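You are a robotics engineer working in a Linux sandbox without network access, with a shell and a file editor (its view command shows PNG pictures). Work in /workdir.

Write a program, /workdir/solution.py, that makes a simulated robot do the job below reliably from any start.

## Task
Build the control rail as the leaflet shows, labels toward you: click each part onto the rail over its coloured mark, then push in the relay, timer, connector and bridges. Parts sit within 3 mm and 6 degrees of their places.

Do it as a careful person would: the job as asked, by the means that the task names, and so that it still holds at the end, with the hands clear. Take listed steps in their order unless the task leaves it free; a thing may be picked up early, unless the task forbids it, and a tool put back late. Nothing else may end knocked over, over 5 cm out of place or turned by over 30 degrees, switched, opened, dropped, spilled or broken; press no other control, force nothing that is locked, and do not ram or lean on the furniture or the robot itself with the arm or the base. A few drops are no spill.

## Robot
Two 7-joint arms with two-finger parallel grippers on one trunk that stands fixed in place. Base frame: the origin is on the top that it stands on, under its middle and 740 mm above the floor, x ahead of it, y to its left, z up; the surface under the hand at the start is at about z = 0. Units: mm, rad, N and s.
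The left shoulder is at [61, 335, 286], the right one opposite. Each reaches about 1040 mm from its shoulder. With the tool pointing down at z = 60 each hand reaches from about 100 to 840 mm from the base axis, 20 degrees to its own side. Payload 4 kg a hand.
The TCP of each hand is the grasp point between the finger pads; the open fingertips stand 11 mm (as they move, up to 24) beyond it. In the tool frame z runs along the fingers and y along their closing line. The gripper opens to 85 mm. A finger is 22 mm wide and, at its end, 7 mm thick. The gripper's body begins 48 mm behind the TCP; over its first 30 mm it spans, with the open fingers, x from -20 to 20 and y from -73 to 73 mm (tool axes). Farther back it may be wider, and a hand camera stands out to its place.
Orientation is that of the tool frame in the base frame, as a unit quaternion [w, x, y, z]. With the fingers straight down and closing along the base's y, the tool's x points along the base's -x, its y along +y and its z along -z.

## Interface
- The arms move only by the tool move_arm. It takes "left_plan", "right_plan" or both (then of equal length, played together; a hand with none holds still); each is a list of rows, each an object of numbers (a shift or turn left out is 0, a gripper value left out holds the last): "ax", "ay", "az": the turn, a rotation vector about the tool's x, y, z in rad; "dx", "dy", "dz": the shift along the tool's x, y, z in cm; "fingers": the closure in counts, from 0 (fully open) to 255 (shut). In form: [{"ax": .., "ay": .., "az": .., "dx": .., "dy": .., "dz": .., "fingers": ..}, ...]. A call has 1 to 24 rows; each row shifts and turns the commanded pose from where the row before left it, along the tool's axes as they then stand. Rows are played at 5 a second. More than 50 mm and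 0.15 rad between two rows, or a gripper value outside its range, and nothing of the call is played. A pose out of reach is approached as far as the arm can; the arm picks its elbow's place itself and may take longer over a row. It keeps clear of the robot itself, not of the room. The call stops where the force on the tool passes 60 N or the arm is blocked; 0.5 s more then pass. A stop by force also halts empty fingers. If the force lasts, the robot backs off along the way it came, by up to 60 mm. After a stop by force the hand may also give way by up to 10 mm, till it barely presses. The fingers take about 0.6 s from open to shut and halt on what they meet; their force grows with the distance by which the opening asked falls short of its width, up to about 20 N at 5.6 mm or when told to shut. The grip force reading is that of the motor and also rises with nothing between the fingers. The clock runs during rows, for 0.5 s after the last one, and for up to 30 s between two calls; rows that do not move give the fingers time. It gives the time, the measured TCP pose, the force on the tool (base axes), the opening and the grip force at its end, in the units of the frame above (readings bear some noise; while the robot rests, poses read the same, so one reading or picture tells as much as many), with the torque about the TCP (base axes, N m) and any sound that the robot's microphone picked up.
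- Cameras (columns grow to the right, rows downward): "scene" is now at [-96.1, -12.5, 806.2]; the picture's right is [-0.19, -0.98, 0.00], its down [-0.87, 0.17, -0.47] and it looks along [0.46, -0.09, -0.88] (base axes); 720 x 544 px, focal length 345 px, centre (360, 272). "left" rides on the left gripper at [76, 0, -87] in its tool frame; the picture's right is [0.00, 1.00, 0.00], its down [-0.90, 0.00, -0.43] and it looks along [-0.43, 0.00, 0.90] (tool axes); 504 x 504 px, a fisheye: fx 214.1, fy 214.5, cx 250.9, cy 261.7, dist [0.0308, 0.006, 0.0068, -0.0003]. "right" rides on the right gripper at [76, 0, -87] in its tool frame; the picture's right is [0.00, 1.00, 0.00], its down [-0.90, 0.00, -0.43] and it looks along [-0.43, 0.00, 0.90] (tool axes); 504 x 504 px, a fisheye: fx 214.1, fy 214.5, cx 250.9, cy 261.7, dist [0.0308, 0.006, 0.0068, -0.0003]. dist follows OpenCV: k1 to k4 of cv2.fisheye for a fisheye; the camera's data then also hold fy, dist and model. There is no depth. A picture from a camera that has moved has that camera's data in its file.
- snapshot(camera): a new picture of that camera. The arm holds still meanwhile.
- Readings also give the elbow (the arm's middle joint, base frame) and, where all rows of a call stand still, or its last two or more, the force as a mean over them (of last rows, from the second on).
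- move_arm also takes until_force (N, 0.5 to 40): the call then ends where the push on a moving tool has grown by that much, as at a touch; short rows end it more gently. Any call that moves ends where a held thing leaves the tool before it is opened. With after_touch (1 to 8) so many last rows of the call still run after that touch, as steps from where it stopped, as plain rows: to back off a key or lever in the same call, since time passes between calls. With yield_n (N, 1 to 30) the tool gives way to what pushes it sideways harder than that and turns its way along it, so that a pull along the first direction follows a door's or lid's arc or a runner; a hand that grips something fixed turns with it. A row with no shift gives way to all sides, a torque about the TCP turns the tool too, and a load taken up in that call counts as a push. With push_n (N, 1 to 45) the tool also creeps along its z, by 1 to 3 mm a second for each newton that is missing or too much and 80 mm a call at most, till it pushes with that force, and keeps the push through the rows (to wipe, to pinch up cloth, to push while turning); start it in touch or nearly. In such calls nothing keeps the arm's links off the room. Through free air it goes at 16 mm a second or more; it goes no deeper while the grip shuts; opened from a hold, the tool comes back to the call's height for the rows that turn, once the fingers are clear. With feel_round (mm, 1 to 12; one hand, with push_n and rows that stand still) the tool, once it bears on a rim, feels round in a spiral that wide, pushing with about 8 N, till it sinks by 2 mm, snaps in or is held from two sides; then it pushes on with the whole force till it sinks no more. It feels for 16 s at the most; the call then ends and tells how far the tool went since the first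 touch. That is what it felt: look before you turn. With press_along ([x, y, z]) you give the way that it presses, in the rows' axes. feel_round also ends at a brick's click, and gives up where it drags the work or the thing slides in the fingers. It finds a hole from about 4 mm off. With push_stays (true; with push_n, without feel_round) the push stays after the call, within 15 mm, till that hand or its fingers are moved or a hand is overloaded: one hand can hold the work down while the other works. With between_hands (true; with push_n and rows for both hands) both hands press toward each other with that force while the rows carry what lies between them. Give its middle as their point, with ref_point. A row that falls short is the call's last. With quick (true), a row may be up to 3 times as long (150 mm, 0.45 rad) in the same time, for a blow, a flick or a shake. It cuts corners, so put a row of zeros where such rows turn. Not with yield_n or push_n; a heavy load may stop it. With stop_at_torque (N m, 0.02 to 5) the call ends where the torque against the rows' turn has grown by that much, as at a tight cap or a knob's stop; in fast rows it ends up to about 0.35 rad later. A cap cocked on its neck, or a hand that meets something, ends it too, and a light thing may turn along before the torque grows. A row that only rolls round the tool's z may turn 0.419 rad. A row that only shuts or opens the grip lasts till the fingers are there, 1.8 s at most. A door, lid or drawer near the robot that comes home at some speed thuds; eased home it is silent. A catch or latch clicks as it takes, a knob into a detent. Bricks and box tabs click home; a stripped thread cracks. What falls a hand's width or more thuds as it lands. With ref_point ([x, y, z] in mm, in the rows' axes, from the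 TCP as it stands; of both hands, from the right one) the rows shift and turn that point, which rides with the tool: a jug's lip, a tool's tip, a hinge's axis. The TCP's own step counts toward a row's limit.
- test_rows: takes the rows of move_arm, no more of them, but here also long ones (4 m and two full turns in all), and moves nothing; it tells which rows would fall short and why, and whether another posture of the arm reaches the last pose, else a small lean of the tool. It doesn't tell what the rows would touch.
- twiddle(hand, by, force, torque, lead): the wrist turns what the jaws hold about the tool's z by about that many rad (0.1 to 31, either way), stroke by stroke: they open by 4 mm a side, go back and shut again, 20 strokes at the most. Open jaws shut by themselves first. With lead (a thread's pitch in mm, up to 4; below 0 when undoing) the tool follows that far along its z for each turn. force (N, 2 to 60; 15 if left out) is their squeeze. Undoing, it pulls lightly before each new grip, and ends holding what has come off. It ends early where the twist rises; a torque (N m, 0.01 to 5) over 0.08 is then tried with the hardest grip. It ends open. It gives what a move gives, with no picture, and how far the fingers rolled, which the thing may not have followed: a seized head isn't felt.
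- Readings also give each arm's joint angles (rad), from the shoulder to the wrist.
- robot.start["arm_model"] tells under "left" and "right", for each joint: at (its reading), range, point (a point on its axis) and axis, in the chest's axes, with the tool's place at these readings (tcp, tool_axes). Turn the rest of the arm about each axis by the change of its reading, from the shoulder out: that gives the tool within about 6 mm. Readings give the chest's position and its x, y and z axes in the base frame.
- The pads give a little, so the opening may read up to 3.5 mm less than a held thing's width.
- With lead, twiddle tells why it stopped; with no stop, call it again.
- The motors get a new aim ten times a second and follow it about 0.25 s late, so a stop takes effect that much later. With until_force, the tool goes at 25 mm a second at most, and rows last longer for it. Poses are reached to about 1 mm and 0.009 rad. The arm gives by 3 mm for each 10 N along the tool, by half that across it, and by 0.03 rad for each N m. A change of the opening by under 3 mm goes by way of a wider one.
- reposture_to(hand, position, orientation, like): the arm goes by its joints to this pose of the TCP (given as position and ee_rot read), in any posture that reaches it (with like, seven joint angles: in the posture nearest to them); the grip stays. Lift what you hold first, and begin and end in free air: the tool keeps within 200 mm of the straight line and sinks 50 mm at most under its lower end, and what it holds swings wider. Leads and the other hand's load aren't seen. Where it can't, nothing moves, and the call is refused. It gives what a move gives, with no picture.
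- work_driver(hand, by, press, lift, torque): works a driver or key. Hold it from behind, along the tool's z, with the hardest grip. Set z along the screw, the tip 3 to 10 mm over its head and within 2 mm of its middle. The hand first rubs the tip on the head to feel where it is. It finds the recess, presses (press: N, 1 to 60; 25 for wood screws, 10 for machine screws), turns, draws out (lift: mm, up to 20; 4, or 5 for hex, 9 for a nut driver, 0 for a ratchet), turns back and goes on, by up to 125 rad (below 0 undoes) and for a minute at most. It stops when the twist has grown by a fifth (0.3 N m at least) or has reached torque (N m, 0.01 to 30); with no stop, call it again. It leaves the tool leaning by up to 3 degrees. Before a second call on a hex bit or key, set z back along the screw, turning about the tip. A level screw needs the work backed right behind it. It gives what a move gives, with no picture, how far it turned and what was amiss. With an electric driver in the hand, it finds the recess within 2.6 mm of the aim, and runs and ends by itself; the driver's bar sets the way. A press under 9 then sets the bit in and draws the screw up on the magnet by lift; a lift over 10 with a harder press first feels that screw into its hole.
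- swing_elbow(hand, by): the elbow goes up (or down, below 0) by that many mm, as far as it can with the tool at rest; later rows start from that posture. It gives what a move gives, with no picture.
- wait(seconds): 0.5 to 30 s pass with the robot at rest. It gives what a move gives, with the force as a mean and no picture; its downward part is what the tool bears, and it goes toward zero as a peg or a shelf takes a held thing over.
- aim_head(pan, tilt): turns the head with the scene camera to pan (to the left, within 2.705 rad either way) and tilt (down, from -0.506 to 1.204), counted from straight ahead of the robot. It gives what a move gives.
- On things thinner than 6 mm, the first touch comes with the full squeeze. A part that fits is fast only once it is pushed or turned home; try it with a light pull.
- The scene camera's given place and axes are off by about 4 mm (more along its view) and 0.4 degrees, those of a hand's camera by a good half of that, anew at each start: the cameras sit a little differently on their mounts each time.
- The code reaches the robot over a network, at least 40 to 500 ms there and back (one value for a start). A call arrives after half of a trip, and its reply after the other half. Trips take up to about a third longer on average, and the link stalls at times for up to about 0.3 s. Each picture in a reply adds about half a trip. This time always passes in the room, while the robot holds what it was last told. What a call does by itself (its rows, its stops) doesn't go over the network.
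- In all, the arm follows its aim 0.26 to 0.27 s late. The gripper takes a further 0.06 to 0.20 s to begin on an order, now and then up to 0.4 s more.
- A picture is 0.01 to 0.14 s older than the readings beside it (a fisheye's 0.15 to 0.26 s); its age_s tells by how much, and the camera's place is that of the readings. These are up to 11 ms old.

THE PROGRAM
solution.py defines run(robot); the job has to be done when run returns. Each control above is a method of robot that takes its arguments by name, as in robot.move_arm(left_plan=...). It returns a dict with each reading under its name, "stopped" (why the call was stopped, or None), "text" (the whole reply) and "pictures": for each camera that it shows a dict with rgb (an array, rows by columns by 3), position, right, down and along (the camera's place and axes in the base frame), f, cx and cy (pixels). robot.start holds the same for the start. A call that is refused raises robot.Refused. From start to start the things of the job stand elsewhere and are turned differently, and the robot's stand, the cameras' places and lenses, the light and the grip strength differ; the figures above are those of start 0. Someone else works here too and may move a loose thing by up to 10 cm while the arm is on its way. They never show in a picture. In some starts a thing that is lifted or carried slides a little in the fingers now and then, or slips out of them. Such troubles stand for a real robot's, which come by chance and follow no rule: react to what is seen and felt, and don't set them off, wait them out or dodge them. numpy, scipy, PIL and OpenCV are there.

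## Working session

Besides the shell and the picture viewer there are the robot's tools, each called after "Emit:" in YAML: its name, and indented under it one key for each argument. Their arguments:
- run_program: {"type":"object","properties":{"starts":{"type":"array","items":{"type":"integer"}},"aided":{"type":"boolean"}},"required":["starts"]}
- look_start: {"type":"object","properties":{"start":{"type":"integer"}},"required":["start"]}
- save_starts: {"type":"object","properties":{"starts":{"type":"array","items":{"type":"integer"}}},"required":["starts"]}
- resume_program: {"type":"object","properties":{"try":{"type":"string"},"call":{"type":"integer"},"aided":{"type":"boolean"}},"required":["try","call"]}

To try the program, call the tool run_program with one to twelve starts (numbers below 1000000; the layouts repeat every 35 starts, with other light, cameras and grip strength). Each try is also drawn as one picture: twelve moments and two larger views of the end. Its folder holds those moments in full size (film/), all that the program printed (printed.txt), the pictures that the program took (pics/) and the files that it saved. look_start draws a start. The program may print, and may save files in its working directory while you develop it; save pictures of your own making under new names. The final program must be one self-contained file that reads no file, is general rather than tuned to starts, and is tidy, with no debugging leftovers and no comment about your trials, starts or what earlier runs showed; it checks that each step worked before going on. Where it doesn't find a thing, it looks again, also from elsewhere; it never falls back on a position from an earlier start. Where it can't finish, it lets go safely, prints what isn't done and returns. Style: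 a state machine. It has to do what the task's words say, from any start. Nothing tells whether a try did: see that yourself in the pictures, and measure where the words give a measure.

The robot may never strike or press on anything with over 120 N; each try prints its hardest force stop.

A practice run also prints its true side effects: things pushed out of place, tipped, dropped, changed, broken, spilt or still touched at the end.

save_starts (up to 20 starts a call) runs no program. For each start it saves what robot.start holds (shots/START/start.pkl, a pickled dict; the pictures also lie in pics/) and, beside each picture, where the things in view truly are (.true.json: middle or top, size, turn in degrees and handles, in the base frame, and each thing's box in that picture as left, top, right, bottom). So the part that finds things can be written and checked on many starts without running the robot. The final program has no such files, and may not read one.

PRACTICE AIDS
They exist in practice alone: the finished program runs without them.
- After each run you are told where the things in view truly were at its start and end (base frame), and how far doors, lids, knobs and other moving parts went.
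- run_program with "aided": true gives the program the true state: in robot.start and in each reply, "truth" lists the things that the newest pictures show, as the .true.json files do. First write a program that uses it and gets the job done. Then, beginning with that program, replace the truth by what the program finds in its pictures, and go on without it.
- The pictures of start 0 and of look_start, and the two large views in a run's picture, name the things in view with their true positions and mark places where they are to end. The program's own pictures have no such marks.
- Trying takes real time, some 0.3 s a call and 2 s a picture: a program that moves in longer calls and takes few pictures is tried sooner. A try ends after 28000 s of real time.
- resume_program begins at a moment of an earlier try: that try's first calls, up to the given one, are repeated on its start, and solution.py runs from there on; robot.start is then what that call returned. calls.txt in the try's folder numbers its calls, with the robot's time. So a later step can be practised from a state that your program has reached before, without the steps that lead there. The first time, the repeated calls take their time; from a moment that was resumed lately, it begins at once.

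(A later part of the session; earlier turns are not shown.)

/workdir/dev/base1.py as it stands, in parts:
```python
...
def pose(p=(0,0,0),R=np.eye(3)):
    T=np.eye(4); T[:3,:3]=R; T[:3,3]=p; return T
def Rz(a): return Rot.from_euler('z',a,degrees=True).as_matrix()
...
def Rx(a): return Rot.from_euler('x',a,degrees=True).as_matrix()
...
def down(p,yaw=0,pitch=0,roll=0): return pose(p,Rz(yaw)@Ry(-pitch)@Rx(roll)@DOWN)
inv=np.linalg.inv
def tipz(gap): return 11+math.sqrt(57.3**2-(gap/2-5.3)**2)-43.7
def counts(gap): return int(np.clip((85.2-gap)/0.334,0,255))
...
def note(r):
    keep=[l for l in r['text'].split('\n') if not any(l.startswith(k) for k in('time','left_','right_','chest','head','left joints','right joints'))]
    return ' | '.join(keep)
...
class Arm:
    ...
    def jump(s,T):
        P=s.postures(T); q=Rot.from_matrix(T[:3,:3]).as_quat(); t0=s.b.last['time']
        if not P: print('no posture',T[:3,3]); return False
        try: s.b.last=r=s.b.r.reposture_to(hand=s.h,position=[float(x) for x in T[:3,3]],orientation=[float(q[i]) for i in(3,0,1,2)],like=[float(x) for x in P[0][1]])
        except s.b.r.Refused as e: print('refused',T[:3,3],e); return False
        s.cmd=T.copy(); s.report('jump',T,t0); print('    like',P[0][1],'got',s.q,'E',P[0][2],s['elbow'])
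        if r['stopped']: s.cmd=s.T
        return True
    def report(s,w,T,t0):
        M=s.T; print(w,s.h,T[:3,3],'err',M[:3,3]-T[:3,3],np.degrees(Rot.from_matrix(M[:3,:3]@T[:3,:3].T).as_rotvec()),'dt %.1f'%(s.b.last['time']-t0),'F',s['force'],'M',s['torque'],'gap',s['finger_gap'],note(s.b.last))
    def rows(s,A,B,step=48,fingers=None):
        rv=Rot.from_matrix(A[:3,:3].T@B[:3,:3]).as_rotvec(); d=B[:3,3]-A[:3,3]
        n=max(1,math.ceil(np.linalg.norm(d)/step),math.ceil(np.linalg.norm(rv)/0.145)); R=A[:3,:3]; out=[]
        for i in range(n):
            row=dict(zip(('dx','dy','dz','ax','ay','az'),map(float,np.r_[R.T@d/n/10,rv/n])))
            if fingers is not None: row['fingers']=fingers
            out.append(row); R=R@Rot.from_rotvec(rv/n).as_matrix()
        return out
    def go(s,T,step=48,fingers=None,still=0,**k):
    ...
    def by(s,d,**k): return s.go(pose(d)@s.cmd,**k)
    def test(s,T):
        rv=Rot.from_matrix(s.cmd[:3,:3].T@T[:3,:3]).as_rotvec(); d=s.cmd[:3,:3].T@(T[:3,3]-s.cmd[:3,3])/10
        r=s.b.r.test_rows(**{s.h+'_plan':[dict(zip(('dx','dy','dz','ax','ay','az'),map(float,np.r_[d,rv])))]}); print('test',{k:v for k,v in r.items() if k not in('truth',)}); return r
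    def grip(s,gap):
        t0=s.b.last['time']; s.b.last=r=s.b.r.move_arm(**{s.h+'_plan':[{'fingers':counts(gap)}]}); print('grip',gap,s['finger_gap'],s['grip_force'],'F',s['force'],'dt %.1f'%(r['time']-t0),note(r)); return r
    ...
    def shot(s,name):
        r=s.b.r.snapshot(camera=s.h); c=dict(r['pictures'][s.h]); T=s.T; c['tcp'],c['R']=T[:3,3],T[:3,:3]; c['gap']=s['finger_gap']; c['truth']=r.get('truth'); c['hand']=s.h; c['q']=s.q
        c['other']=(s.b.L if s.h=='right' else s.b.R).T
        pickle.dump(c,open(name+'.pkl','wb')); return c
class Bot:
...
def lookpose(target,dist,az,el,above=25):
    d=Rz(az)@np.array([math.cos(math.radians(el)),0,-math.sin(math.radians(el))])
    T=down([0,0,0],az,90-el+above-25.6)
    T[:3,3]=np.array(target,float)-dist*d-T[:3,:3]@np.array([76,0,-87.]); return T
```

```bash
cd /workdir; cat > dev/ex5.py <<'E'
import os
def servo(A,T,d=(0,0,1),h0=8,tol=.35):
    bias=np.eye(4); hs=[h0+6,h0+3,h0]+[h0]*4
    for i,h in enumerate(hs):
        G=pose(np.array(d)*h)@T; A.go(G@bias,still=1); bias=inv(A.T)@A.cmd
        e=(A.T-G)[:3,3]; e-=np.array(d)*(e@np.array(d))
        if i>=2 and np.linalg.norm(e)<tol: break
def pick(A,x,y,yaw,top,w,off=0,depth=14):
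    T=down([x,y,top-depth+tipz(w)],yaw)@pose([off,0,0])
    A.jump(pose([0,0,110])@T); A.go(pose([0,0,20])@T,fingers=counts(w+16)); A.servo(T,(8,0)); A.grip(0); G=inv(A.T)@pose([x,y,0],Rz(yaw)); A.by([0,0,110]); return G
def push(A,n=7,d=2):
    for i in range(n):
        r=A.by([0,0,-d],still=2)
        if 'heard' in r['text']: break
def put(A,G,u):
    T=pose([310,-75-u,13.5],Rz(90))@inv(G)
    A.jump(pose([0,0,90])@T); servo(A,T)
    if 'heard' not in A.by([0,0,-12],step=2,until_force=6)['text']: push(A)
    A.grip(50); A.by([0,0,100])
def expA(b):
    L,R=b.L,b.R
    def orbit(A,name,c,azs,el=40,dist=95):
        for k,az in enumerate(azs):
            T=lookpose(c,dist,az,el,22)
            if k==0: A.jump(pose([0,0,90])@T)
            else: A.by([0,0,50]); A.go(pose([0,0,50])@T)
            A.go(T); A.shot('%s_%d'%(name,k))
        A.by([0,0,130])
    L.jump(down([350,400,300],60))
    orbit(R,'timer',[492,-385,20],[20,60,100]); orbit(R,'teal',[435,-514,20],[-30,-70,-110],45,110); orbit(R,'brk',[210,-528,35],[-110,-150],40,110)
    R.jump(down([420,-400,400],-60))
    orbit(L,'conn',[170,-240,15],[-110,-150],45,110)
    orbit(L,'bridge',[204,44,5],[-100,-150,170],50,95)
    orbit(L,'slot',[235,215,15],[170,130],60,100)
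    orbit(L,'green',[166,227,23],[170,220],40,110)
    orbit(L,'stop',[549,191,20],[-10,-40,-80],35,100)
    for k,az in enumerate((180,215)):
        L.jump(lookpose([0,0,120],330,az,20,15)); L.shot('mast_%d'%k)
def expB(b):
    R=b.R; r=b.r
    R.jump(down([310,-60,150],90))
    for d in ([0,0,-50],[30,0,0],[0,-40,0],[0,0,40]):
        R.by(d)
        for i in range(3): b.last=r.wait(seconds=0.5); R.report('   wait',R.cmd,0)
    for d in ([0,0,-50],[30,0,0],[0,40,0],[0,0,50]): R.by(d,still=2)
    print('small z');  R.by([0,0,-20])
    for i in range(10): R.by([0,0,-2])
    print('small y')
    for i in range(8): R.by([0,.5,0])
    for i in range(8): R.by([0,-.5,0])
    print('dither')
    for i in range(4):
        R.by([10,10,0]); rows=[]
        for a in (.4,-.7,.5,-.3,.14,-.04): rows.append(dict(dx=a,dy=a*(1 if i%2 else -1),dz=a))
        b.last=r.move_arm(right_plan=rows); R.report('   dith',R.cmd,0)
    print('roll'); t=b.last['time']
    b.last=r.move_arm(right_plan=[{'az':-.41}]*8); print(b.last['time']-t,R.q,note(b.last)); R.cmd=R.cmd@pose(R=Rz(-math.degrees(.41*8)))
    R.report('roll',R.cmd,t)
    for p,yaw in (([450,-500,170],-100),([210,-528,170],-140),([450,-300,170],-100),([420,100,170],-60),([150,0,170],-20),([310,-60,170],90)):
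        R.go(down(p,yaw)); print('   q',R.q,R['elbow'])
def expC(b):
    L,R=b.L,b.R
    L.jump(down([350,400,300],-60))
    put(R,pick(R,418,0,57,46,36,5),3.2); put(R,pick(R,410,74,136,46,36,5),15.6)
    P=pose([204,44,4.5],Rz(40)@Rx(90))
    T=down(P[:3,3]+P[:3,2]*-5.5,-50); T[2,3]=tipz(23)+1
    T2=down(T[:3,3],-50)
    R.jump(pose([0,0,100])@T); R.go(pose([0,0,20])@T,fingers=counts(36)); R.shot('br_over'); servo(R,T,h0=0); R.grip(0); G=inv(R.T)@P; R.shot('br_held0'); R.by([0,0,120]); R.shot('br_held1')
    R.jump(down([350,-17,230],90,45)); P=R.T@G; print(P)
    T=P@down([0,0,13.5-7+tipz(9)],0); z=P[:3,2]
    if T[0,0]<0: T=T@pose(R=Rz(180))
    L.jump(pose(z*70)@T); L.go(pose(z*30)@T,fingers=counts(22)); L.shot('ho_0'); R.shot('ho_0r'); L.test(T)
    servo(L,T,z,10); L.shot('ho_1'); servo(L,T,z,0); L.shot('ho_2'); R.shot('ho_2r'); L.grip(0); H=inv(L.T)@R.T@G; R.grip(40); L.by(z*50); L.shot('ho_3'); R.shot('ho_3r')
    R.jump(down([420,-400,300],60))
    T=pose([310,-75-9.4,13.5+46+1.5],Rz(90))@inv(H)
    L.jump(pose([0,0,80])@T); servo(L,T,h0=15); L.shot('ins_0')
    L.by([0,0,-20],step=2,until_force=4); L.shot('ins_1'); push(L,10); L.shot('ins_2'); L.by([0,0,4]); L.grip(30); L.by([0,0,40]); L.shot('ins_3')
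def run(robot):
    {0:expA,35:expB,140:expB,175:expB,70:expC}[int(os.getcwd().split('start')[-1])](Bot(robot))
E
cat dev/base1.py dev/ex5.py > solution.py
```

```text
(no output)
```

Emit:
run_program:
  starts: [0,35,70,140,175]
  aided: true

```text
start 0: the program ran to its end; ended at 166 s after 84 calls; force stops 1, the hardest at 60 N; side effects: none; picture: runs/008_start0/film.png
truly, at the start (base frame, mm): red bridge middle [204.0, 44.0, 5.0], turned 40.0 degrees; red bridge middle [221.0, -127.0, 5.0], turned -22.0 degrees; blue bridge middle [297.0, 101.0, 5.0], turned -19.0 degrees; power supply middle [559.0, -338.0, 28.0], turned 161.0 degrees; circuit breaker middle [210.0, -528.0, 32.0], turned -61.0 degrees; black relay socket middle [525.0, -505.0, 14.0], turned 105.0 degrees; teal timer socket middle [435.0, -514.0, 14.0], turned 66.0 degrees; grey rail terminal middle [410.0, 74.0, 23.0], turned -44.0 degrees; grey rail terminal middle [418.0, 0.0, 23.0], turned 57.0 degrees; grey rail terminal middle [58.0, 147.0, 23.0], turned 50.0 degrees; grey rail terminal middle [517.0, 315.0, 23.0], turned -43.0 degrees; blue rail terminal middle [459.0, -74.0, 23.0], turned -11.0 degrees; blue rail terminal middle [431.0, 367.0, 23.0], turned 151.0 degrees; green rail terminal middle [328.0, 405.0, 23.0], turned 170.0 degrees; green rail terminal middle [166.0, 227.0, 23.0], turned -102.0 degrees; end stop middle [549.0, 191.0, 19.0], turned 48.0 degrees
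truly, at the end (base frame, mm): red bridge middle [204.0, 44.0, 5.0], turned 40.0 degrees; red bridge middle [221.0, -127.0, 5.0], turned -22.0 degrees; blue bridge middle [297.0, 101.0, 5.0], turned -19.0 degrees; power supply middle [559.0, -338.0, 28.0], turned 161.0 degrees; circuit breaker middle [210.0, -528.0, 32.0], turned -61.0 degrees; black relay socket middle [525.0, -505.0, 14.0], turned 105.0 degrees; teal timer socket middle [435.0, -514.0, 14.0], turned 66.0 degrees; grey rail terminal middle [410.0, 74.0, 23.0], turned -44.0 degrees; grey rail terminal middle [418.0, 0.0, 23.0], turned 57.0 degrees; grey rail terminal middle [58.0, 147.0, 23.0], turned 50.0 degrees; blue rail terminal middle [459.0, -74.0, 23.0], turned -11.0 degrees; blue rail terminal middle [431.0, 367.0, 23.0], turned 151.0 degrees; green rail terminal middle [328.0, 405.0, 23.0], turned 170.0 degrees; green rail terminal middle [166.0, 227.0, 23.0], turned -102.0 degrees; end stop middle [549.0, 191.0, 19.0], turned 48.0 degrees; orange relay middle [130.0, -265.0, 18.0], turned 10.0 degrees
s so far: 1, the hardest at 60 N
go left [142.14 206.98 218.75] err [-0.14  0.32  0.45] [-0.18  0.06  0.03] dt 2.7 F [-0.1, 0.5, -0.4] M [0.01, -0.02, 0.0] gap 84.9 stops so far: 1, the hardest at 60 N
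jump left [581.98 185.18 172.48] err [ 1.12  0.02 -0.38] [-0.11 -0.13  0.15] dt 10.2 F [-0.3, 0.6, 0.3] M [0.01, 0.0, -0.02] gap 84.9 stops so far: 1, the hardest at 60 N
    like [ 0.21  0.48 -0.18  2.31  2.76  0.58  0.27] got [ 0.17  0.49 -0.22  2.3   2.74  0.58  0.3 ] E [250.08 290.14 659.  ] [255.7, 298.2, 654.9]
go left [581.98 185.18  82.48] err [ 0.62 -1.48 -0.78] [-0.36 -0.1   0.15] dt 1.2 F [0.3, 0.1, -0.5] M [-0.01, 0.05, -0.03] gap 85.5 stops so far: 1, the hardest at 60 N
go left [581.98 185.18 132.48] err [ 0.02 -0.68  0.12] [-0.11 -0.13  0.15] dt 1.7 F [0.0, 0.0, -0.8] M [0.0, 0.0, -0.01] gap 85.2 stops so far: 1, the hardest at 60 N
go left [574.66 169.47 132.48] err [ 0.24 -0.77 -0.08] [ 0.   -0.2  -0.06] dt 1.8 F [-0.3, 0.0, -0.2] M [0.02, -0.02, 0.02] gap 85.2 stops so far: 1, the hardest at 60 N
go left [574.66 169.47  82.48] err [-0.76 -0.57  0.12] [-0.14 -0.15 -0.01] dt 1.3 F [-0.9, -0.3, -0.8] M [0.01, 0.01, -0.01] gap 85.2 stops so far: 1, the hardest at 60 N
go left [574.66 169.47 132.48] err [-0.16 -0.77  0.02] [-0.1  -0.06 -0.03] dt 1.7 F [-0.1, -0.5, 0.9] M [0.05, -0.01, 0.01] gap 85.2 stops so far: 1, the hardest at 60 N
go left [554.82 158.02 132.48] err [ 0.88  0.28 -0.58] [ 0.08  0.08 -0.13] dt 1.8 F [-0.5, -0.8, 0.0] M [-0.05, 0.01, -0.01] gap 85.2 stops so far: 1, the hardest at 60 N
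go left [554.82 158.02  82.48] err [ 0.08 -0.92 -0.78] [0.08 0.15 0.02] dt 1.4 F [-0.1, 0.8, 0.0] M [0.01, 0.01, 0.0] gap 85.2 stops so far: 1, the hardest at 60 N
go left [554.82 158.02 212.48] err [-1.02 -1.62 -0.28] [0.44 0.1  0.23] dt 1.9 F [0.2, -0.5, -0.2] M [-0.02, 0.02, 0.01] gap 85.2 stops so far: 1, the hardest at 60 N
jump left [196.53  -0.   254.  ] err [ 0.47  0.3  -0.4 ] [ 0.21 -0.07  0.14] dt 10.9 F [0.8, 0.0, 0.1] M [-0.01, 0.0, -0.01] gap 85.2 stops so far: 1, the hardest at 60 N
    like [ 0.46  0.74 -0.38  1.53 -0.46  1.68 -0.71] got [ 0.46  0.75 -0.37  1.52 -0.46  1.68 -0.71] E [313.52 204.9  597.39] [318.1, 208.1, 597.0]
jump left [160.99 112.72 254.  ] err [0.41 0.08 0.  ] [0.06 0.15 0.21] dt 3.2 F [1.2, 0.0, 0.1] M [0.0, 0.0, -0.02] gap 85.2 stops so far: 1, the hardest at 60 N
    like [ 0.2   0.38  0.    2.19 -0.68  1.46 -0.4 ] got [ 0.19  0.38 -0.01  2.19 -0.68  1.46 -0.41] E [213.17 299.06 676.41] [214.5, 307.5, 675.8]

start 35: the program ran to its end; ended at 80 s after 63 calls; force stops 0; side effects: none; picture: runs/008_start35/film.png
truly, at the start (base frame, mm): red bridge middle [204.0, 44.0, 5.0], turned 40.0 degrees; red bridge middle [221.0, -127.0, 5.0], turned -22.0 degrees; blue bridge middle [297.0, 101.0, 5.0], turned -19.0 degrees; power supply middle [559.0, -338.0, 28.0], turned 161.0 degrees; circuit breaker middle [210.0, -528.0, 32.0], turned -61.0 degrees; black relay socket middle [525.0, -505.0, 14.0], turned 105.0 degrees; teal timer socket middle [435.0, -514.0, 14.0], turned 66.0 degrees; grey rail terminal middle [410.0, 74.0, 23.0], turned -44.0 degrees; grey rail terminal middle [418.0, 0.0, 23.0], turned 57.0 degrees; grey rail terminal middle [58.0, 147.0, 23.0], turned 50.0 degrees; grey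 rail terminal middle [517.0, 315.0, 23.0], turned -43.0 degrees; blue rail terminal middle [459.0, -74.0, 23.0], turned -11.0 degrees; blue rail terminal middle [431.0, 367.0, 23.0], turned 151.0 degrees; green rail terminal middle [328.0, 405.0, 23.0], turned 170.0 degrees; green rail terminal middle [166.0, 227.0, 23.0], turned -102.0 degrees; end stop middle [549.0, 191.0, 19.0], turned 48.0 degrees
truly, at the end (base frame, mm): red bridge middle [204.0, 44.0, 5.0], turned 40.0 degrees; red bridge middle [221.0, -127.0, 5.0], turned -22.0 degrees; blue bridge middle [297.0, 101.0, 5.0], turned -19.0 degrees; power supply middle [559.0, -338.0, 28.0], turned 161.0 degrees; circuit breaker middle [210.0, -528.0, 32.0], turned -61.0 degrees; black relay socket middle [525.0, -505.0, 14.0], turned 105.0 degrees; teal timer socket middle [435.0, -514.0, 14.0], turned 66.0 degrees; grey rail terminal middle [410.0, 74.0, 23.0], turned -44.0 degrees; grey rail terminal middle [418.0, 0.0, 23.0], turned 57.0 degrees; grey rail terminal middle [58.0, 147.0, 23.0], turned 50.0 degrees; grey rail terminal middle [517.0, 315.0, 23.0], turned -43.0 degrees; blue rail terminal middle [459.0, -74.0, 23.0], turned -11.0 degrees; blue rail terminal middle [431.0, 367.0, 23.0], turned 151.0 degrees; green rail terminal middle [328.0, 405.0, 23.0], turned 170.0 degrees; green rail terminal middle [166.0, 227.0, 23.0], turned -102.0 degrees; end stop middle [549.0, 191.0, 19.0], turned 48.0 degrees
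8  0.08 -0.08] dt 0.8 F [0.3, 0.0, 0.5] M [-0.04, -0.01, 0.0] gap 85.2 
   dith right [380. -50. 100.] err [ 0.3 -0.3 -0.2] [ 0.08  0.08 -0.08] dt 50.9 F [0.6, 0.0, -0.3] M [-0.01, 0.01, 0.0] gap 85.2 
go right [390. -40. 100.] err [ 0.1  0.4 -0.3] [ 0.08  0.08 -0.08] dt 0.8 F [-0.2, 0.0, 0.0] M [-0.05, 0.02, -0.03] gap 85.2 
   dith right [390. -40. 100.] err [-0.1 -0.6  0.5] [ 0.08  0.08 -0.08] dt 53.5 F [0.3, 0.9, -0.1] M [-0.02, 0.0, -0.04] gap 85.2 
go right [400. -30. 100.] err [-0.2  0.2  0.7] [0.08 0.24 0.  ] dt 0.8 F [0.3, -0.5, -0.1] M [0.02, -0.02, 0.02] gap 85.2 
   dith right [400. -30. 100.] err [ 0.3 -0.3 -0.3] [ 0.08  0.08 -0.08] dt 56.1 F [-0.4, 0.9, -0.8] M [-0.01, -0.04, -0.02] gap 85.2 
go right [410. -20. 100.] err [ 0.  -0.5  0.6] [0.08 0.08 0.  ] dt 0.8 F [-0.3, 0.6, -0.6] M [0.01, 0.0, 0.0] gap 85.2 
   dith right [410. -20. 100.] err [ 0.3 -0.2  0.1] [ 0.08  0.08 -0.08] dt 58.7 F [-0.2, 0.8, 1.0] M [0.02, 0.01, 0.0] gap 85.2 
roll
3.299999999999997 [ 0.11  0.92 -1.08  1.7   0.9   1.1   0.24] 
roll right [410. -20. 100.] err [ 1.4 -0.2 -0.9] [0.16 0.01 0.26] dt 3.3 F [-0.3, 0.2, -0.3] M [0.02, 0.0, -0.04] gap 85.2 
go right [ 450. -500.  170.] err [-0.6  0.5  4. ] [ 0.15 -0.18  0.18] dt 3.5 F [0.6, 0.3, -0.1] M [0.01, -0.04, 0.02] gap 85.2 
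   q [-1.16  0.81 -1.3   1.76  0.83  1.24  1.04] [171.5, -611.3, 580.2]
go right [ 210. -528.  170.] err [2.  1.1 0.8] [ 0.04 -0.11  0.24] dt 1.8 F [0.0, 0.2, -0.3] M [0.03, 0.03, 0.0] gap 85.2 
   q [-2.08  0.52 -1.56  2.27  0.64  0.97  0.82] [-49.2, -502.4, 653.7]
go right [ 450. -300.  170.] err [ 1.8  0.5 -1.4] [-0.13  0.34 -0.14] dt 2.2 F [-0.9, -0.3, 0.4] M [0.0, 0.01, 0.02] gap 85.2 
   q [-0.69  0.7  -1.22  1.86  0.73  1.13  0.59] [260.4, -503.8, 611.2]
go right [420. 100. 170.] err [  10.  -122.3    3.9] [ -0.04   0.16 -12.43] dt 5.3 F [0.1, 0.2, -0.5] M [0.03, -0.01, -0.01] gap 85.2 right hand out of reach, approached as far as the arm can: row 7 (row 7: the arm would meet the other arm; short by 33.0 mm and 0.052 rad)
   q [ 0.53  0.55 -0.25  1.58  0.15  1.03  1.06] [251.2, -223.6, 647.2]
go right [150.   0. 170.] err [ -9.6 -63.7   2.7] [  0.02   0.11 -12.41] dt 1.9 F [1.3, 0.3, -0.3] M [0.0, 0.04, 0.01] gap 85.2 
   q [ 0.74  0.17 -0.59  2.2   0.13  0.8   1.15] [114.7, -286.9, 698.1]
go right [310. -60. 170.] err [-22.3 -95.2   0.7] [  0.08  -0.24 -12.09] dt 3.7 F [0.8, -0.1, -0.1] M [0.0, -0.01, 0.03] gap 85.2 
   q [-0.38  0.56 -1.44  2.17  0.68  1.    3.06] [258.1, -419.4, 645.9]

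start 70: the program ran to its end; ended at 147 s after 87 calls; force stops 0; side effects: none; picture: runs/008_start70/film.png
truly, at the start (base frame, mm): red bridge middle [204.0, 44.0, 5.0], turned 40.0 degrees; red bridge middle [221.0, -127.0, 5.0], turned -22.0 degrees; blue bridge middle [297.0, 101.0, 5.0], turned -19.0 degrees; power supply middle [559.0, -338.0, 28.0], turned 161.0 degrees; circuit breaker middle [210.0, -528.0, 32.0], turned -61.0 degrees; black relay socket middle [525.0, -505.0, 14.0], turned 105.0 degrees; teal timer socket middle [435.0, -514.0, 14.0], turned 66.0 degrees; grey rail terminal middle [410.0, 74.0, 23.0], turned -44.0 degrees; grey rail terminal middle [418.0, 0.0, 23.0], turned 57.0 degrees; grey rail terminal middle [58.0, 147.0, 23.0], turned 50.0 degrees; grey rail terminal middle [517.0, 315.0, 23.0], turned -43.0 degrees; blue rail terminal middle [459.0, -74.0, 23.0], turned -11.0 degrees; blue rail terminal middle [431.0, 367.0, 23.0], turned 151.0 degrees; green rail terminal middle [328.0, 405.0, 23.0], turned 170.0 degrees; green rail terminal middle [166.0, 227.0, 23.0], turned -102.0 degrees; end stop middle [549.0, 191.0, 19.0], turned 48.0 degrees
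truly, at the end (base frame, mm): red bridge middle [310.0, -85.0, 62.0], turned 90.0 degrees; red bridge middle [221.0, -127.0, 5.0], turned -22.0 degrees; blue bridge middle [297.0, 101.0, 5.0], turned -19.0 degrees; power supply middle [559.0, -338.0, 28.0], turned 161.0 degrees; circuit breaker middle [210.0, -528.0, 32.0], turned -61.0 degrees; black relay socket middle [525.0, -505.0, 14.0], turned 105.0 degrees; teal timer socket middle [435.0, -514.0, 14.0], turned 66.0 degrees; grey rail terminal middle [310.0, -90.0, 37.0], turned -90.0 degrees; grey rail terminal middle [310.0, -78.0, 37.0], turned 90.0 degrees; grey rail terminal middle [58.0, 147.0, 23.0], turned 50.0 degrees; grey rail terminal middle [517.0, 315.0, 23.0], turned -43.0 degrees; blue rail terminal middle [459.0, -74.0, 23.0], turned -11.0 degrees; blue rail terminal middle [431.0, 367.0, 23.0], turned 151.0 degrees; green rail terminal middle [328.0, 405.0, 23.0], turned 170.0 degrees; green rail terminal middle [166.0, 227.0, 23.0], turned -102.0 degrees; end stop middle [549.0, 191.0, 19.0], turned 48.0 degrees
1.1, 0.3] M [-0.01, -0.02, 0.0] gap 8.9 
    like [ 1.02  0.54  0.    1.58 -0.01  1.02  0.55] got [ 0.99  0.54 -0.04  1.58  0.02  1.02  0.54] E [172.44 145.07 646.58] [184.1, 150.7, 645.2]
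go left [309.98 -84.2  112.99] err [-0.28  0.1   0.41] [0.04 0.13 0.08] dt 1.3 F [0.2, -0.2, 0.3] M [0.02, 0.02, -0.02] gap 8.9 
go left [310.27 -84.31 109.58] err [-0.57 -0.19 -0.38] [0.08 0.27 0.25] dt 1.0 F [-0.5, 0.6, 0.3] M [-0.01, -0.01, 0.01] gap 8.9 
go left [310.55 -84.01 107.37] err [-0.25 -0.09  0.13] [ 0.03 -0.16 -0.07] dt 1.1 F [-0.2, 0.7, -0.3] M [0.01, -0.02, 0.02] gap 8.9 
go left [310.55 -84.01  87.37] err [-0.35  0.31  5.43] [ 0.03 -0.16 -0.07] dt 2.8 F [-0.2, -0.6, 1.1] M [0.03, -0.03, 0.01] gap 8.9 stopped in row 10 (left hand): the force on the tool changed by as much as was asked; the commanded pose now lies on the row's line, as far along as the tool got
go left [310.55 -84.01  90.8 ] err [-0.15 -0.49  2.  ] [ 0.12 -0.08 -0.07] dt 1.4 F [-1.0, 1.5, 4.0] M [0.07, 0.04, 0.0] gap 8.9 
go left [310.55 -84.01  88.8 ] err [-0.15 -0.59  4.  ] [ 0.12 -0.08 -0.07] dt 1.3 F [-1.2, 1.7, 8.3] M [0.18, 0.08, 0.04] gap 8.9 
go left [310.55 -84.01  86.8 ] err [-0.05 -0.59  6.  ] [ 0.03 -0.16 -0.23] dt 1.2 F [-1.7, 1.1, 11.2] M [0.2, 0.1, 0.0] gap 8.9 
go left [310.55 -84.01  84.8 ] err [-0.05 -0.69  7.9 ] [ 0.12 -0.08 -0.23] dt 1.3 F [-2.2, 2.2, 15.2] M [0.25, 0.1, 0.06] gap 8.9 
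go left [310.55 -84.01  82.8 ] err [-0.05 -0.79  9.9 ] [ 0.12 -0.08 -0.23] dt 1.2 F [-3.1, 3.6, 18.6] M [0.27, 0.15, -0.03] gap 8.9 
go left [310.55 -84.01  80.8 ] err [ 0.05 -0.89 11.9 ] [ 0.12 -0.08 -0.23] dt 1.3 F [-3.7, 4.5, 20.6] M [0.3, 0.17, -0.02] gap 8.9 
go left [310.55 -84.01  78.8 ] err [ 0.05 -0.99 13.9 ] [ 0.12 -0.08 -0.23] dt 1.2 F [-4.7, 6.4, 25.9] M [0.34, 0.16, -0.01] gap 8.9 
go left [310.55 -84.01  76.8 ] err [ 0.05 -0.99 15.8 ] [ 0.03 -0.16 -0.23] dt 1.3 F [-4.7, 5.6, 28.5] M [0.31, 0.14, 0.06] gap 8.9 
go left [310.55 -84.01  74.8 ] err [ 0.15 -0.99 17.8 ] [-0.05 -0.24 -0.23] dt 1.2 F [-6.1, 8.5, 31.9] M [0.29, 0.2, 0.02] gap 8.9 
go left [310.55 -84.01  72.8 ] err [ 0.15 -0.99 19.7 ] [-0.21 -0.24 -0.23] dt 1.3 F [-5.5, 9.1, 36.7] M [0.29, 0.16, 0.0] gap 8.9 
go left [310.55 -84.01  76.8 ] err [ 0.15 -0.99 15.7 ] [-0.21 -0.24 -0.23] dt 1.0 F [-5.3, 7.5, 30.7] M [0.23, 0.12, 0.02] gap 8.9 
grip 30 29.9 0.0 F [-0.7, -0.7, 1.1] dt 1.5 
go left [310.55 -84.01 116.8 ] err [-0.95  0.21  0.8 ] [-0.05 -0.08 -0.23] dt 0.9 F [-0.3, 0.6, -0.2] M [-0.01, 0.04, -0.02] gap 29.9

start 140: the program ran to its end; ended at 90 s after 63 calls; force stops 0; side effects: none; picture: runs/008_start140/film.png
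truly, at the start (base frame, mm): red bridge middle [204.0, 44.0, 5.0], turned 40.0 degrees; red bridge middle [221.0, -127.0, 5.0], turned -22.0 degrees; blue bridge middle [297.0, 101.0, 5.0], turned -19.0 degrees; power supply middle [559.0, -338.0, 28.0], turned 161.0 degrees; circuit breaker middle [210.0, -528.0, 32.0], turned -61.0 degrees; black relay socket middle [525.0, -505.0, 14.0], turned 105.0 degrees; teal timer socket middle [435.0, -514.0, 14.0], turned 66.0 degrees; grey rail terminal middle [410.0, 74.0, 23.0], turned -44.0 degrees; grey rail terminal middle [418.0, 0.0, 23.0], turned 57.0 degrees; grey rail terminal middle [58.0, 147.0, 23.0], turned 50.0 degrees; grey rail terminal middle [517.0, 315.0, 23.0], turned -43.0 degrees; blue rail terminal middle [459.0, -74.0, 23.0], turned -11.0 degrees; blue rail terminal middle [431.0, 367.0, 23.0], turned 151.0 degrees; green rail terminal middle [328.0, 405.0, 23.0], turned 170.0 degrees; green rail terminal middle [166.0, 227.0, 23.0], turned -102.0 degrees; end stop middle [549.0, 191.0, 19.0], turned 48.0 degrees
truly, at the end (base frame, mm): red bridge middle [204.0, 44.0, 5.0], turned 40.0 degrees; red bridge middle [221.0, -127.0, 5.0], turned -22.0 degrees; blue bridge middle [297.0, 101.0, 5.0], turned -19.0 degrees; power supply middle [559.0, -338.0, 28.0], turned 161.0 degrees; circuit breaker middle [210.0, -528.0, 32.0], turned -61.0 degrees; black relay socket middle [525.0, -505.0, 14.0], turned 105.0 degrees; teal timer socket middle [435.0, -514.0, 14.0], turned 66.0 degrees; grey rail terminal middle [410.0, 74.0, 23.0], turned -44.0 degrees; grey rail terminal middle [418.0, 0.0, 23.0], turned 57.0 degrees; grey rail terminal middle [58.0, 147.0, 23.0], turned 50.0 degrees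; grey rail terminal middle [517.0, 315.0, 23.0], turned -43.0 degrees; blue rail terminal middle [459.0, -74.0, 23.0], turned -11.0 degrees; blue rail terminal middle [431.0, 367.0, 23.0], turned 151.0 degrees; green rail terminal middle [328.0, 405.0, 23.0], turned 170.0 degrees; green rail terminal middle [166.0, 227.0, 23.0], turned -102.0 degrees; end stop middle [549.0, 191.0, 19.0], turned 48.0 degrees
   0.   -0.16] dt 1.0 F [0.1, 0.7, 0.2] M [-0.02, 0.01, -0.06] gap 85.3 
   dith right [380. -50. 100.] err [0.6 1.5 0.2] [ 0.16 -0.   -0.16] dt 56.5 F [0.4, -1.3, -0.2] M [-0.03, 0.02, 0.0] gap 85.3 
go right [390. -40. 100.] err [ 0.6  1.1 -0.5] [ 0.16 -0.   -0.16] dt 0.9 F [-0.8, 0.2, 0.0] M [-0.04, -0.01, -0.04] gap 85.3 
   dith right [390. -40. 100.] err [ 0.2 -0.2 -0.5] [ 0.16 -0.   -0.16] dt 59.4 F [-0.4, -0.5, -0.4] M [-0.04, 0.04, -0.02] gap 85.3 
go right [400. -30. 100.] err [-0.3  1.2  0.3] [ 0.    0.   -0.16] dt 1.0 F [0.4, -0.1, -0.5] M [0.01, 0.03, -0.04] gap 85.3 
   dith right [400. -30. 100.] err [-0.3 -0.2 -0.2] [ 0.16 -0.   -0.16] dt 62.4 F [0.6, 0.1, -0.3] M [-0.01, 0.02, 0.05] gap 85.3 
go right [410. -20. 100.] err [0.  0.4 0.3] [ 0.16 -0.   -0.16] dt 0.9 F [1.1, 0.9, 0.3] M [-0.07, 0.01, 0.01] gap 85.3 
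   dith right [410. -20. 100.] err [-0.4 -0.7  1.2] [ 0.16 -0.   -0.16] dt 65.3 F [0.2, 0.3, 0.1] M [0.01, -0.03, -0.01] gap 85.3 
roll
3.5 [ 0.11  0.91 -1.07  1.71  0.9   1.1   0.23] 
roll right [410. -20. 100.] err [ 0.5  0.  -0.2] [0.  0.  0.1] dt 3.5 F [-0.3, 0.0, -0.4] M [-0.02, 0.01, 0.01] gap 85.3 
go right [ 450. -500.  170.] err [ 2.9 -0.6  3.2] [ 0.07 -0.09  0.02] dt 3.7 F [-0.7, -0.2, 0.4] M [-0.05, 0.01, 0.01] gap 85.3 
   q [-1.15  0.81 -1.28  1.75  0.82  1.24  1.04] [173.5, -610.1, 581.5]
go right [ 210. -528.  170.] err [ 0.4 -1.4  2.4] [ 0.15 -0.07 -0.01] dt 2.8 F [-0.3, 0.1, 0.0] M [0.01, 0.05, -0.01] gap 85.3 
   q [-2.09  0.53 -1.57  2.27  0.64  0.98  0.82] [-51.6, -502.3, 650.8]
go right [ 450. -300.  170.] err [ 0.6 -4.   3.3] [-0.06  0.25 -0.14] dt 2.9 F [-0.9, -0.3, 0.2] M [0.01, 0.01, 0.01] gap 85.3 
   q [-0.72  0.7  -1.23  1.86  0.73  1.14  0.6 ] [253.2, -509.4, 611.1]
go right [420. 100. 170.] err [   8.6 -120.9    0.3] [  0.02   0.26 -12.18] dt 5.1 F [0.3, -0.6, -0.7] M [0.0, 0.01, 0.02] gap 85.3 right hand out of reach, approached as far as the arm can: row 7 (row 7: the arm would meet the other arm; short by 35.0 mm and 0.052 rad)
   q [ 0.6   0.55 -0.14  1.59  0.09  1.02  1.11] [243.6, -213.3, 643.3]
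go right [150.   0. 170.] err [ -1.9 -64.    2.7] [  0.15   0.21 -12.16] dt 2.7 F [0.7, 0.2, -0.2] M [-0.01, -0.01, -0.01] gap 85.3 
   q [ 0.84  0.16 -0.45  2.2   0.09  0.8   1.23] [109.6, -285.1, 704.3]
go right [310. -60. 170.] err [-21.  -94.8   0.4] [ -0.    -0.16 -12.09] dt 4.0 F [0.2, -0.7, -0.9] M [0.02, 0.01, -0.02] gap 85.3 
   q [-0.38  0.56 -1.44  2.17  0.68  1.    3.05] [259.5, -420.0, 645.3]

start 175: the program ran to its end; ended at 104 s after 63 calls; force stops 0; side effects: none; picture: runs/008_start175/film.png
truly, at the start (base frame, mm): red bridge middle [204.0, 44.0, 5.0], turned 40.0 degrees; red bridge middle [221.0, -127.0, 5.0], turned -22.0 degrees; blue bridge middle [297.0, 101.0, 5.0], turned -19.0 degrees; power supply middle [559.0, -338.0, 28.0], turned 161.0 degrees; circuit breaker middle [210.0, -528.0, 32.0], turned -61.0 degrees; black relay socket middle [525.0, -505.0, 14.0], turned 105.0 degrees; teal timer socket middle [435.0, -514.0, 14.0], turned 66.0 degrees; grey rail terminal middle [410.0, 74.0, 23.0], turned -44.0 degrees; grey rail terminal middle [418.0, 0.0, 23.0], turned 57.0 degrees; grey rail terminal middle [58.0, 147.0, 23.0], turned 50.0 degrees; grey rail terminal middle [517.0, 315.0, 23.0], turned -43.0 degrees; blue rail terminal middle [459.0, -74.0, 23.0], turned -11.0 degrees; blue rail terminal middle [431.0, 367.0, 23.0], turned 151.0 degrees; green rail terminal middle [328.0, 405.0, 23.0], turned 170.0 degrees; green rail terminal middle [166.0, 227.0, 23.0], turned -102.0 degrees; end stop middle [549.0, 191.0, 19.0], turned 48.0 degrees
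truly, at the end (base frame, mm): red bridge middle [204.0, 44.0, 5.0], turned 40.0 degrees; red bridge middle [221.0, -127.0, 5.0], turned -22.0 degrees; blue bridge middle [297.0, 101.0, 5.0], turned -19.0 degrees; power supply middle [559.0, -338.0, 28.0], turned 161.0 degrees; circuit breaker middle [210.0, -528.0, 32.0], turned -61.0 degrees; black relay socket middle [525.0, -505.0, 14.0], turned 105.0 degrees; teal timer socket middle [435.0, -514.0, 14.0], turned 66.0 degrees; grey rail terminal middle [410.0, 74.0, 23.0], turned -44.0 degrees; grey rail terminal middle [418.0, 0.0, 23.0], turned 57.0 degrees; grey rail terminal middle [58.0, 147.0, 23.0], turned 50.0 degrees; grey rail terminal middle [517.0, 315.0, 23.0], turned -43.0 degrees; blue rail terminal middle [459.0, -74.0, 23.0], turned -11.0 degrees; blue rail terminal middle [431.0, 367.0, 23.0], turned 151.0 degrees; green rail terminal middle [328.0, 405.0, 23.0], turned 170.0 degrees; green rail terminal middle [166.0, 227.0, 23.0], turned -102.0 degrees; end stop middle [549.0, 191.0, 19.0], turned 48.0 degrees
 [-0.6, -0.2, -0.4] M [0.02, -0.01, -0.04] gap 85.1 
go right [390. -40. 100.] err [ 0.6 -0.3  0.5] [ 0.16 -0.   -0.16] dt 1.0 F [-0.7, -0.3, 0.0] M [0.01, -0.03, -0.02] gap 85.1 
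   dith right [390. -40. 100.] err [-0.7 -0.5 -0.4] [ 0.16 -0.   -0.16] dt 76.9 F [0.0, -0.3, 0.3] M [0.05, -0.01, -0.01] gap 85.1 
go right [400. -30. 100.] err [-0.2  0.9 -0.4] [ 0.16 -0.   -0.16] dt 1.1 F [0.2, 0.3, 0.3] M [0.01, 0.0, -0.02] gap 85.1 
   dith right [400. -30. 100.] err [ 0.3 -0.3  0.4] [ 0.16 -0.   -0.16] dt 80.1 F [-0.2, 0.2, -0.4] M [0.02, 0.01, 0.04] gap 85.1 
go right [410. -20. 100.] err [-0.1  0.9  0.6] [ 0.16 -0.   -0.16] dt 1.0 F [0.4, 0.5, 0.6] M [0.02, -0.02, -0.01] gap 85.1 
   dith right [410. -20. 100.] err [-0.7 -0.1  0.3] [ 0.16 -0.   -0.16] dt 83.2 F [-0.1, 0.1, -0.5] M [0.02, 0.05, 0.0] gap 85.1 
roll
3.5999999999999943 [ 0.09  0.92 -1.09  1.71  0.9   1.08  0.24] 
roll right [410. -20. 100.] err [ 2.4 -2.4 -0.8] [ 0.96  0.23 -0.06] dt 3.6 F [1.9, -4.5, -1.3] M [0.72, 0.25, -0.2] gap 85.1 
go right [ 450. -500.  170.] err [1.6 0.7 1.8] [0.01 0.16 0.18] dt 3.2 F [0.6, 0.8, -0.7] M [-0.03, -0.02, -0.02] gap 85.1 
   q [-1.15  0.82 -1.29  1.75  0.83  1.24  1.03] [174.5, -610.9, 578.1]
go right [ 210. -528.  170.] err [0.9 1.8 0. ] [-0.22 -0.08 -0.01] dt 2.2 F [-0.2, -0.4, 0.2] M [-0.04, -0.02, -0.01] gap 85.1 
   q [-2.08  0.52 -1.57  2.28  0.65  0.97  0.8 ] [-49.4, -505.4, 655.9]
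go right [ 450. -300.  170.] err [ 0.6 -0.4 -2.5] [ 0.09  0.07 -0.14] dt 3.1 F [0.1, -0.1, 0.0] M [-0.04, 0.02, 0.01] gap 85.1 
   q [-0.7   0.71 -1.23  1.87  0.74  1.12  0.58] [257.5, -510.0, 610.2]
go right [420. 100. 170.] err [  0.  -99.   -3.9] [ 6.11  3.23 -9.92] dt 2.5 F [10.3, -50.0, -11.1] M [6.81, 1.74, -1.65] gap 85.1 right hand out of reach, approached as far as the arm can: row 8 (row 8: the arm would meet the other arm; short by 30.0 mm and 0.052 rad)
   q [ 0.02  0.89 -1.23  1.59  0.8   1.19  0.55] [385.8, -333.9, 552.4]
go right [150.   0. 170.] err [265.8   4.4  -3.7] [  5.43   6.26 -49.66] dt 1.2 F [10.7, -49.4, -11.7] M [6.71, 1.87, -1.69] gap 85.1 right hand out of reach, approached as far as the arm can: row 1 (row 1: the arm would meet the other arm; short by 45.0 mm and 0.105 rad)
   q [ 0.01  0.9  -1.24  1.6   0.79  1.18  0.56] [388.2, -337.8, 554.7]
go right [310. -60. 170.] err [179.  -73.4   1.5] [ -0.33   0.17 -47.44] dt 4.4 F [-0.7, 0.1, 0.3] M [0.0, 0.01, 0.0] gap 85.1 
   q [-0.26  1.12 -1.59  1.59  1.12  1.58  2.54] [421.1, -439.6, 473.5]
```

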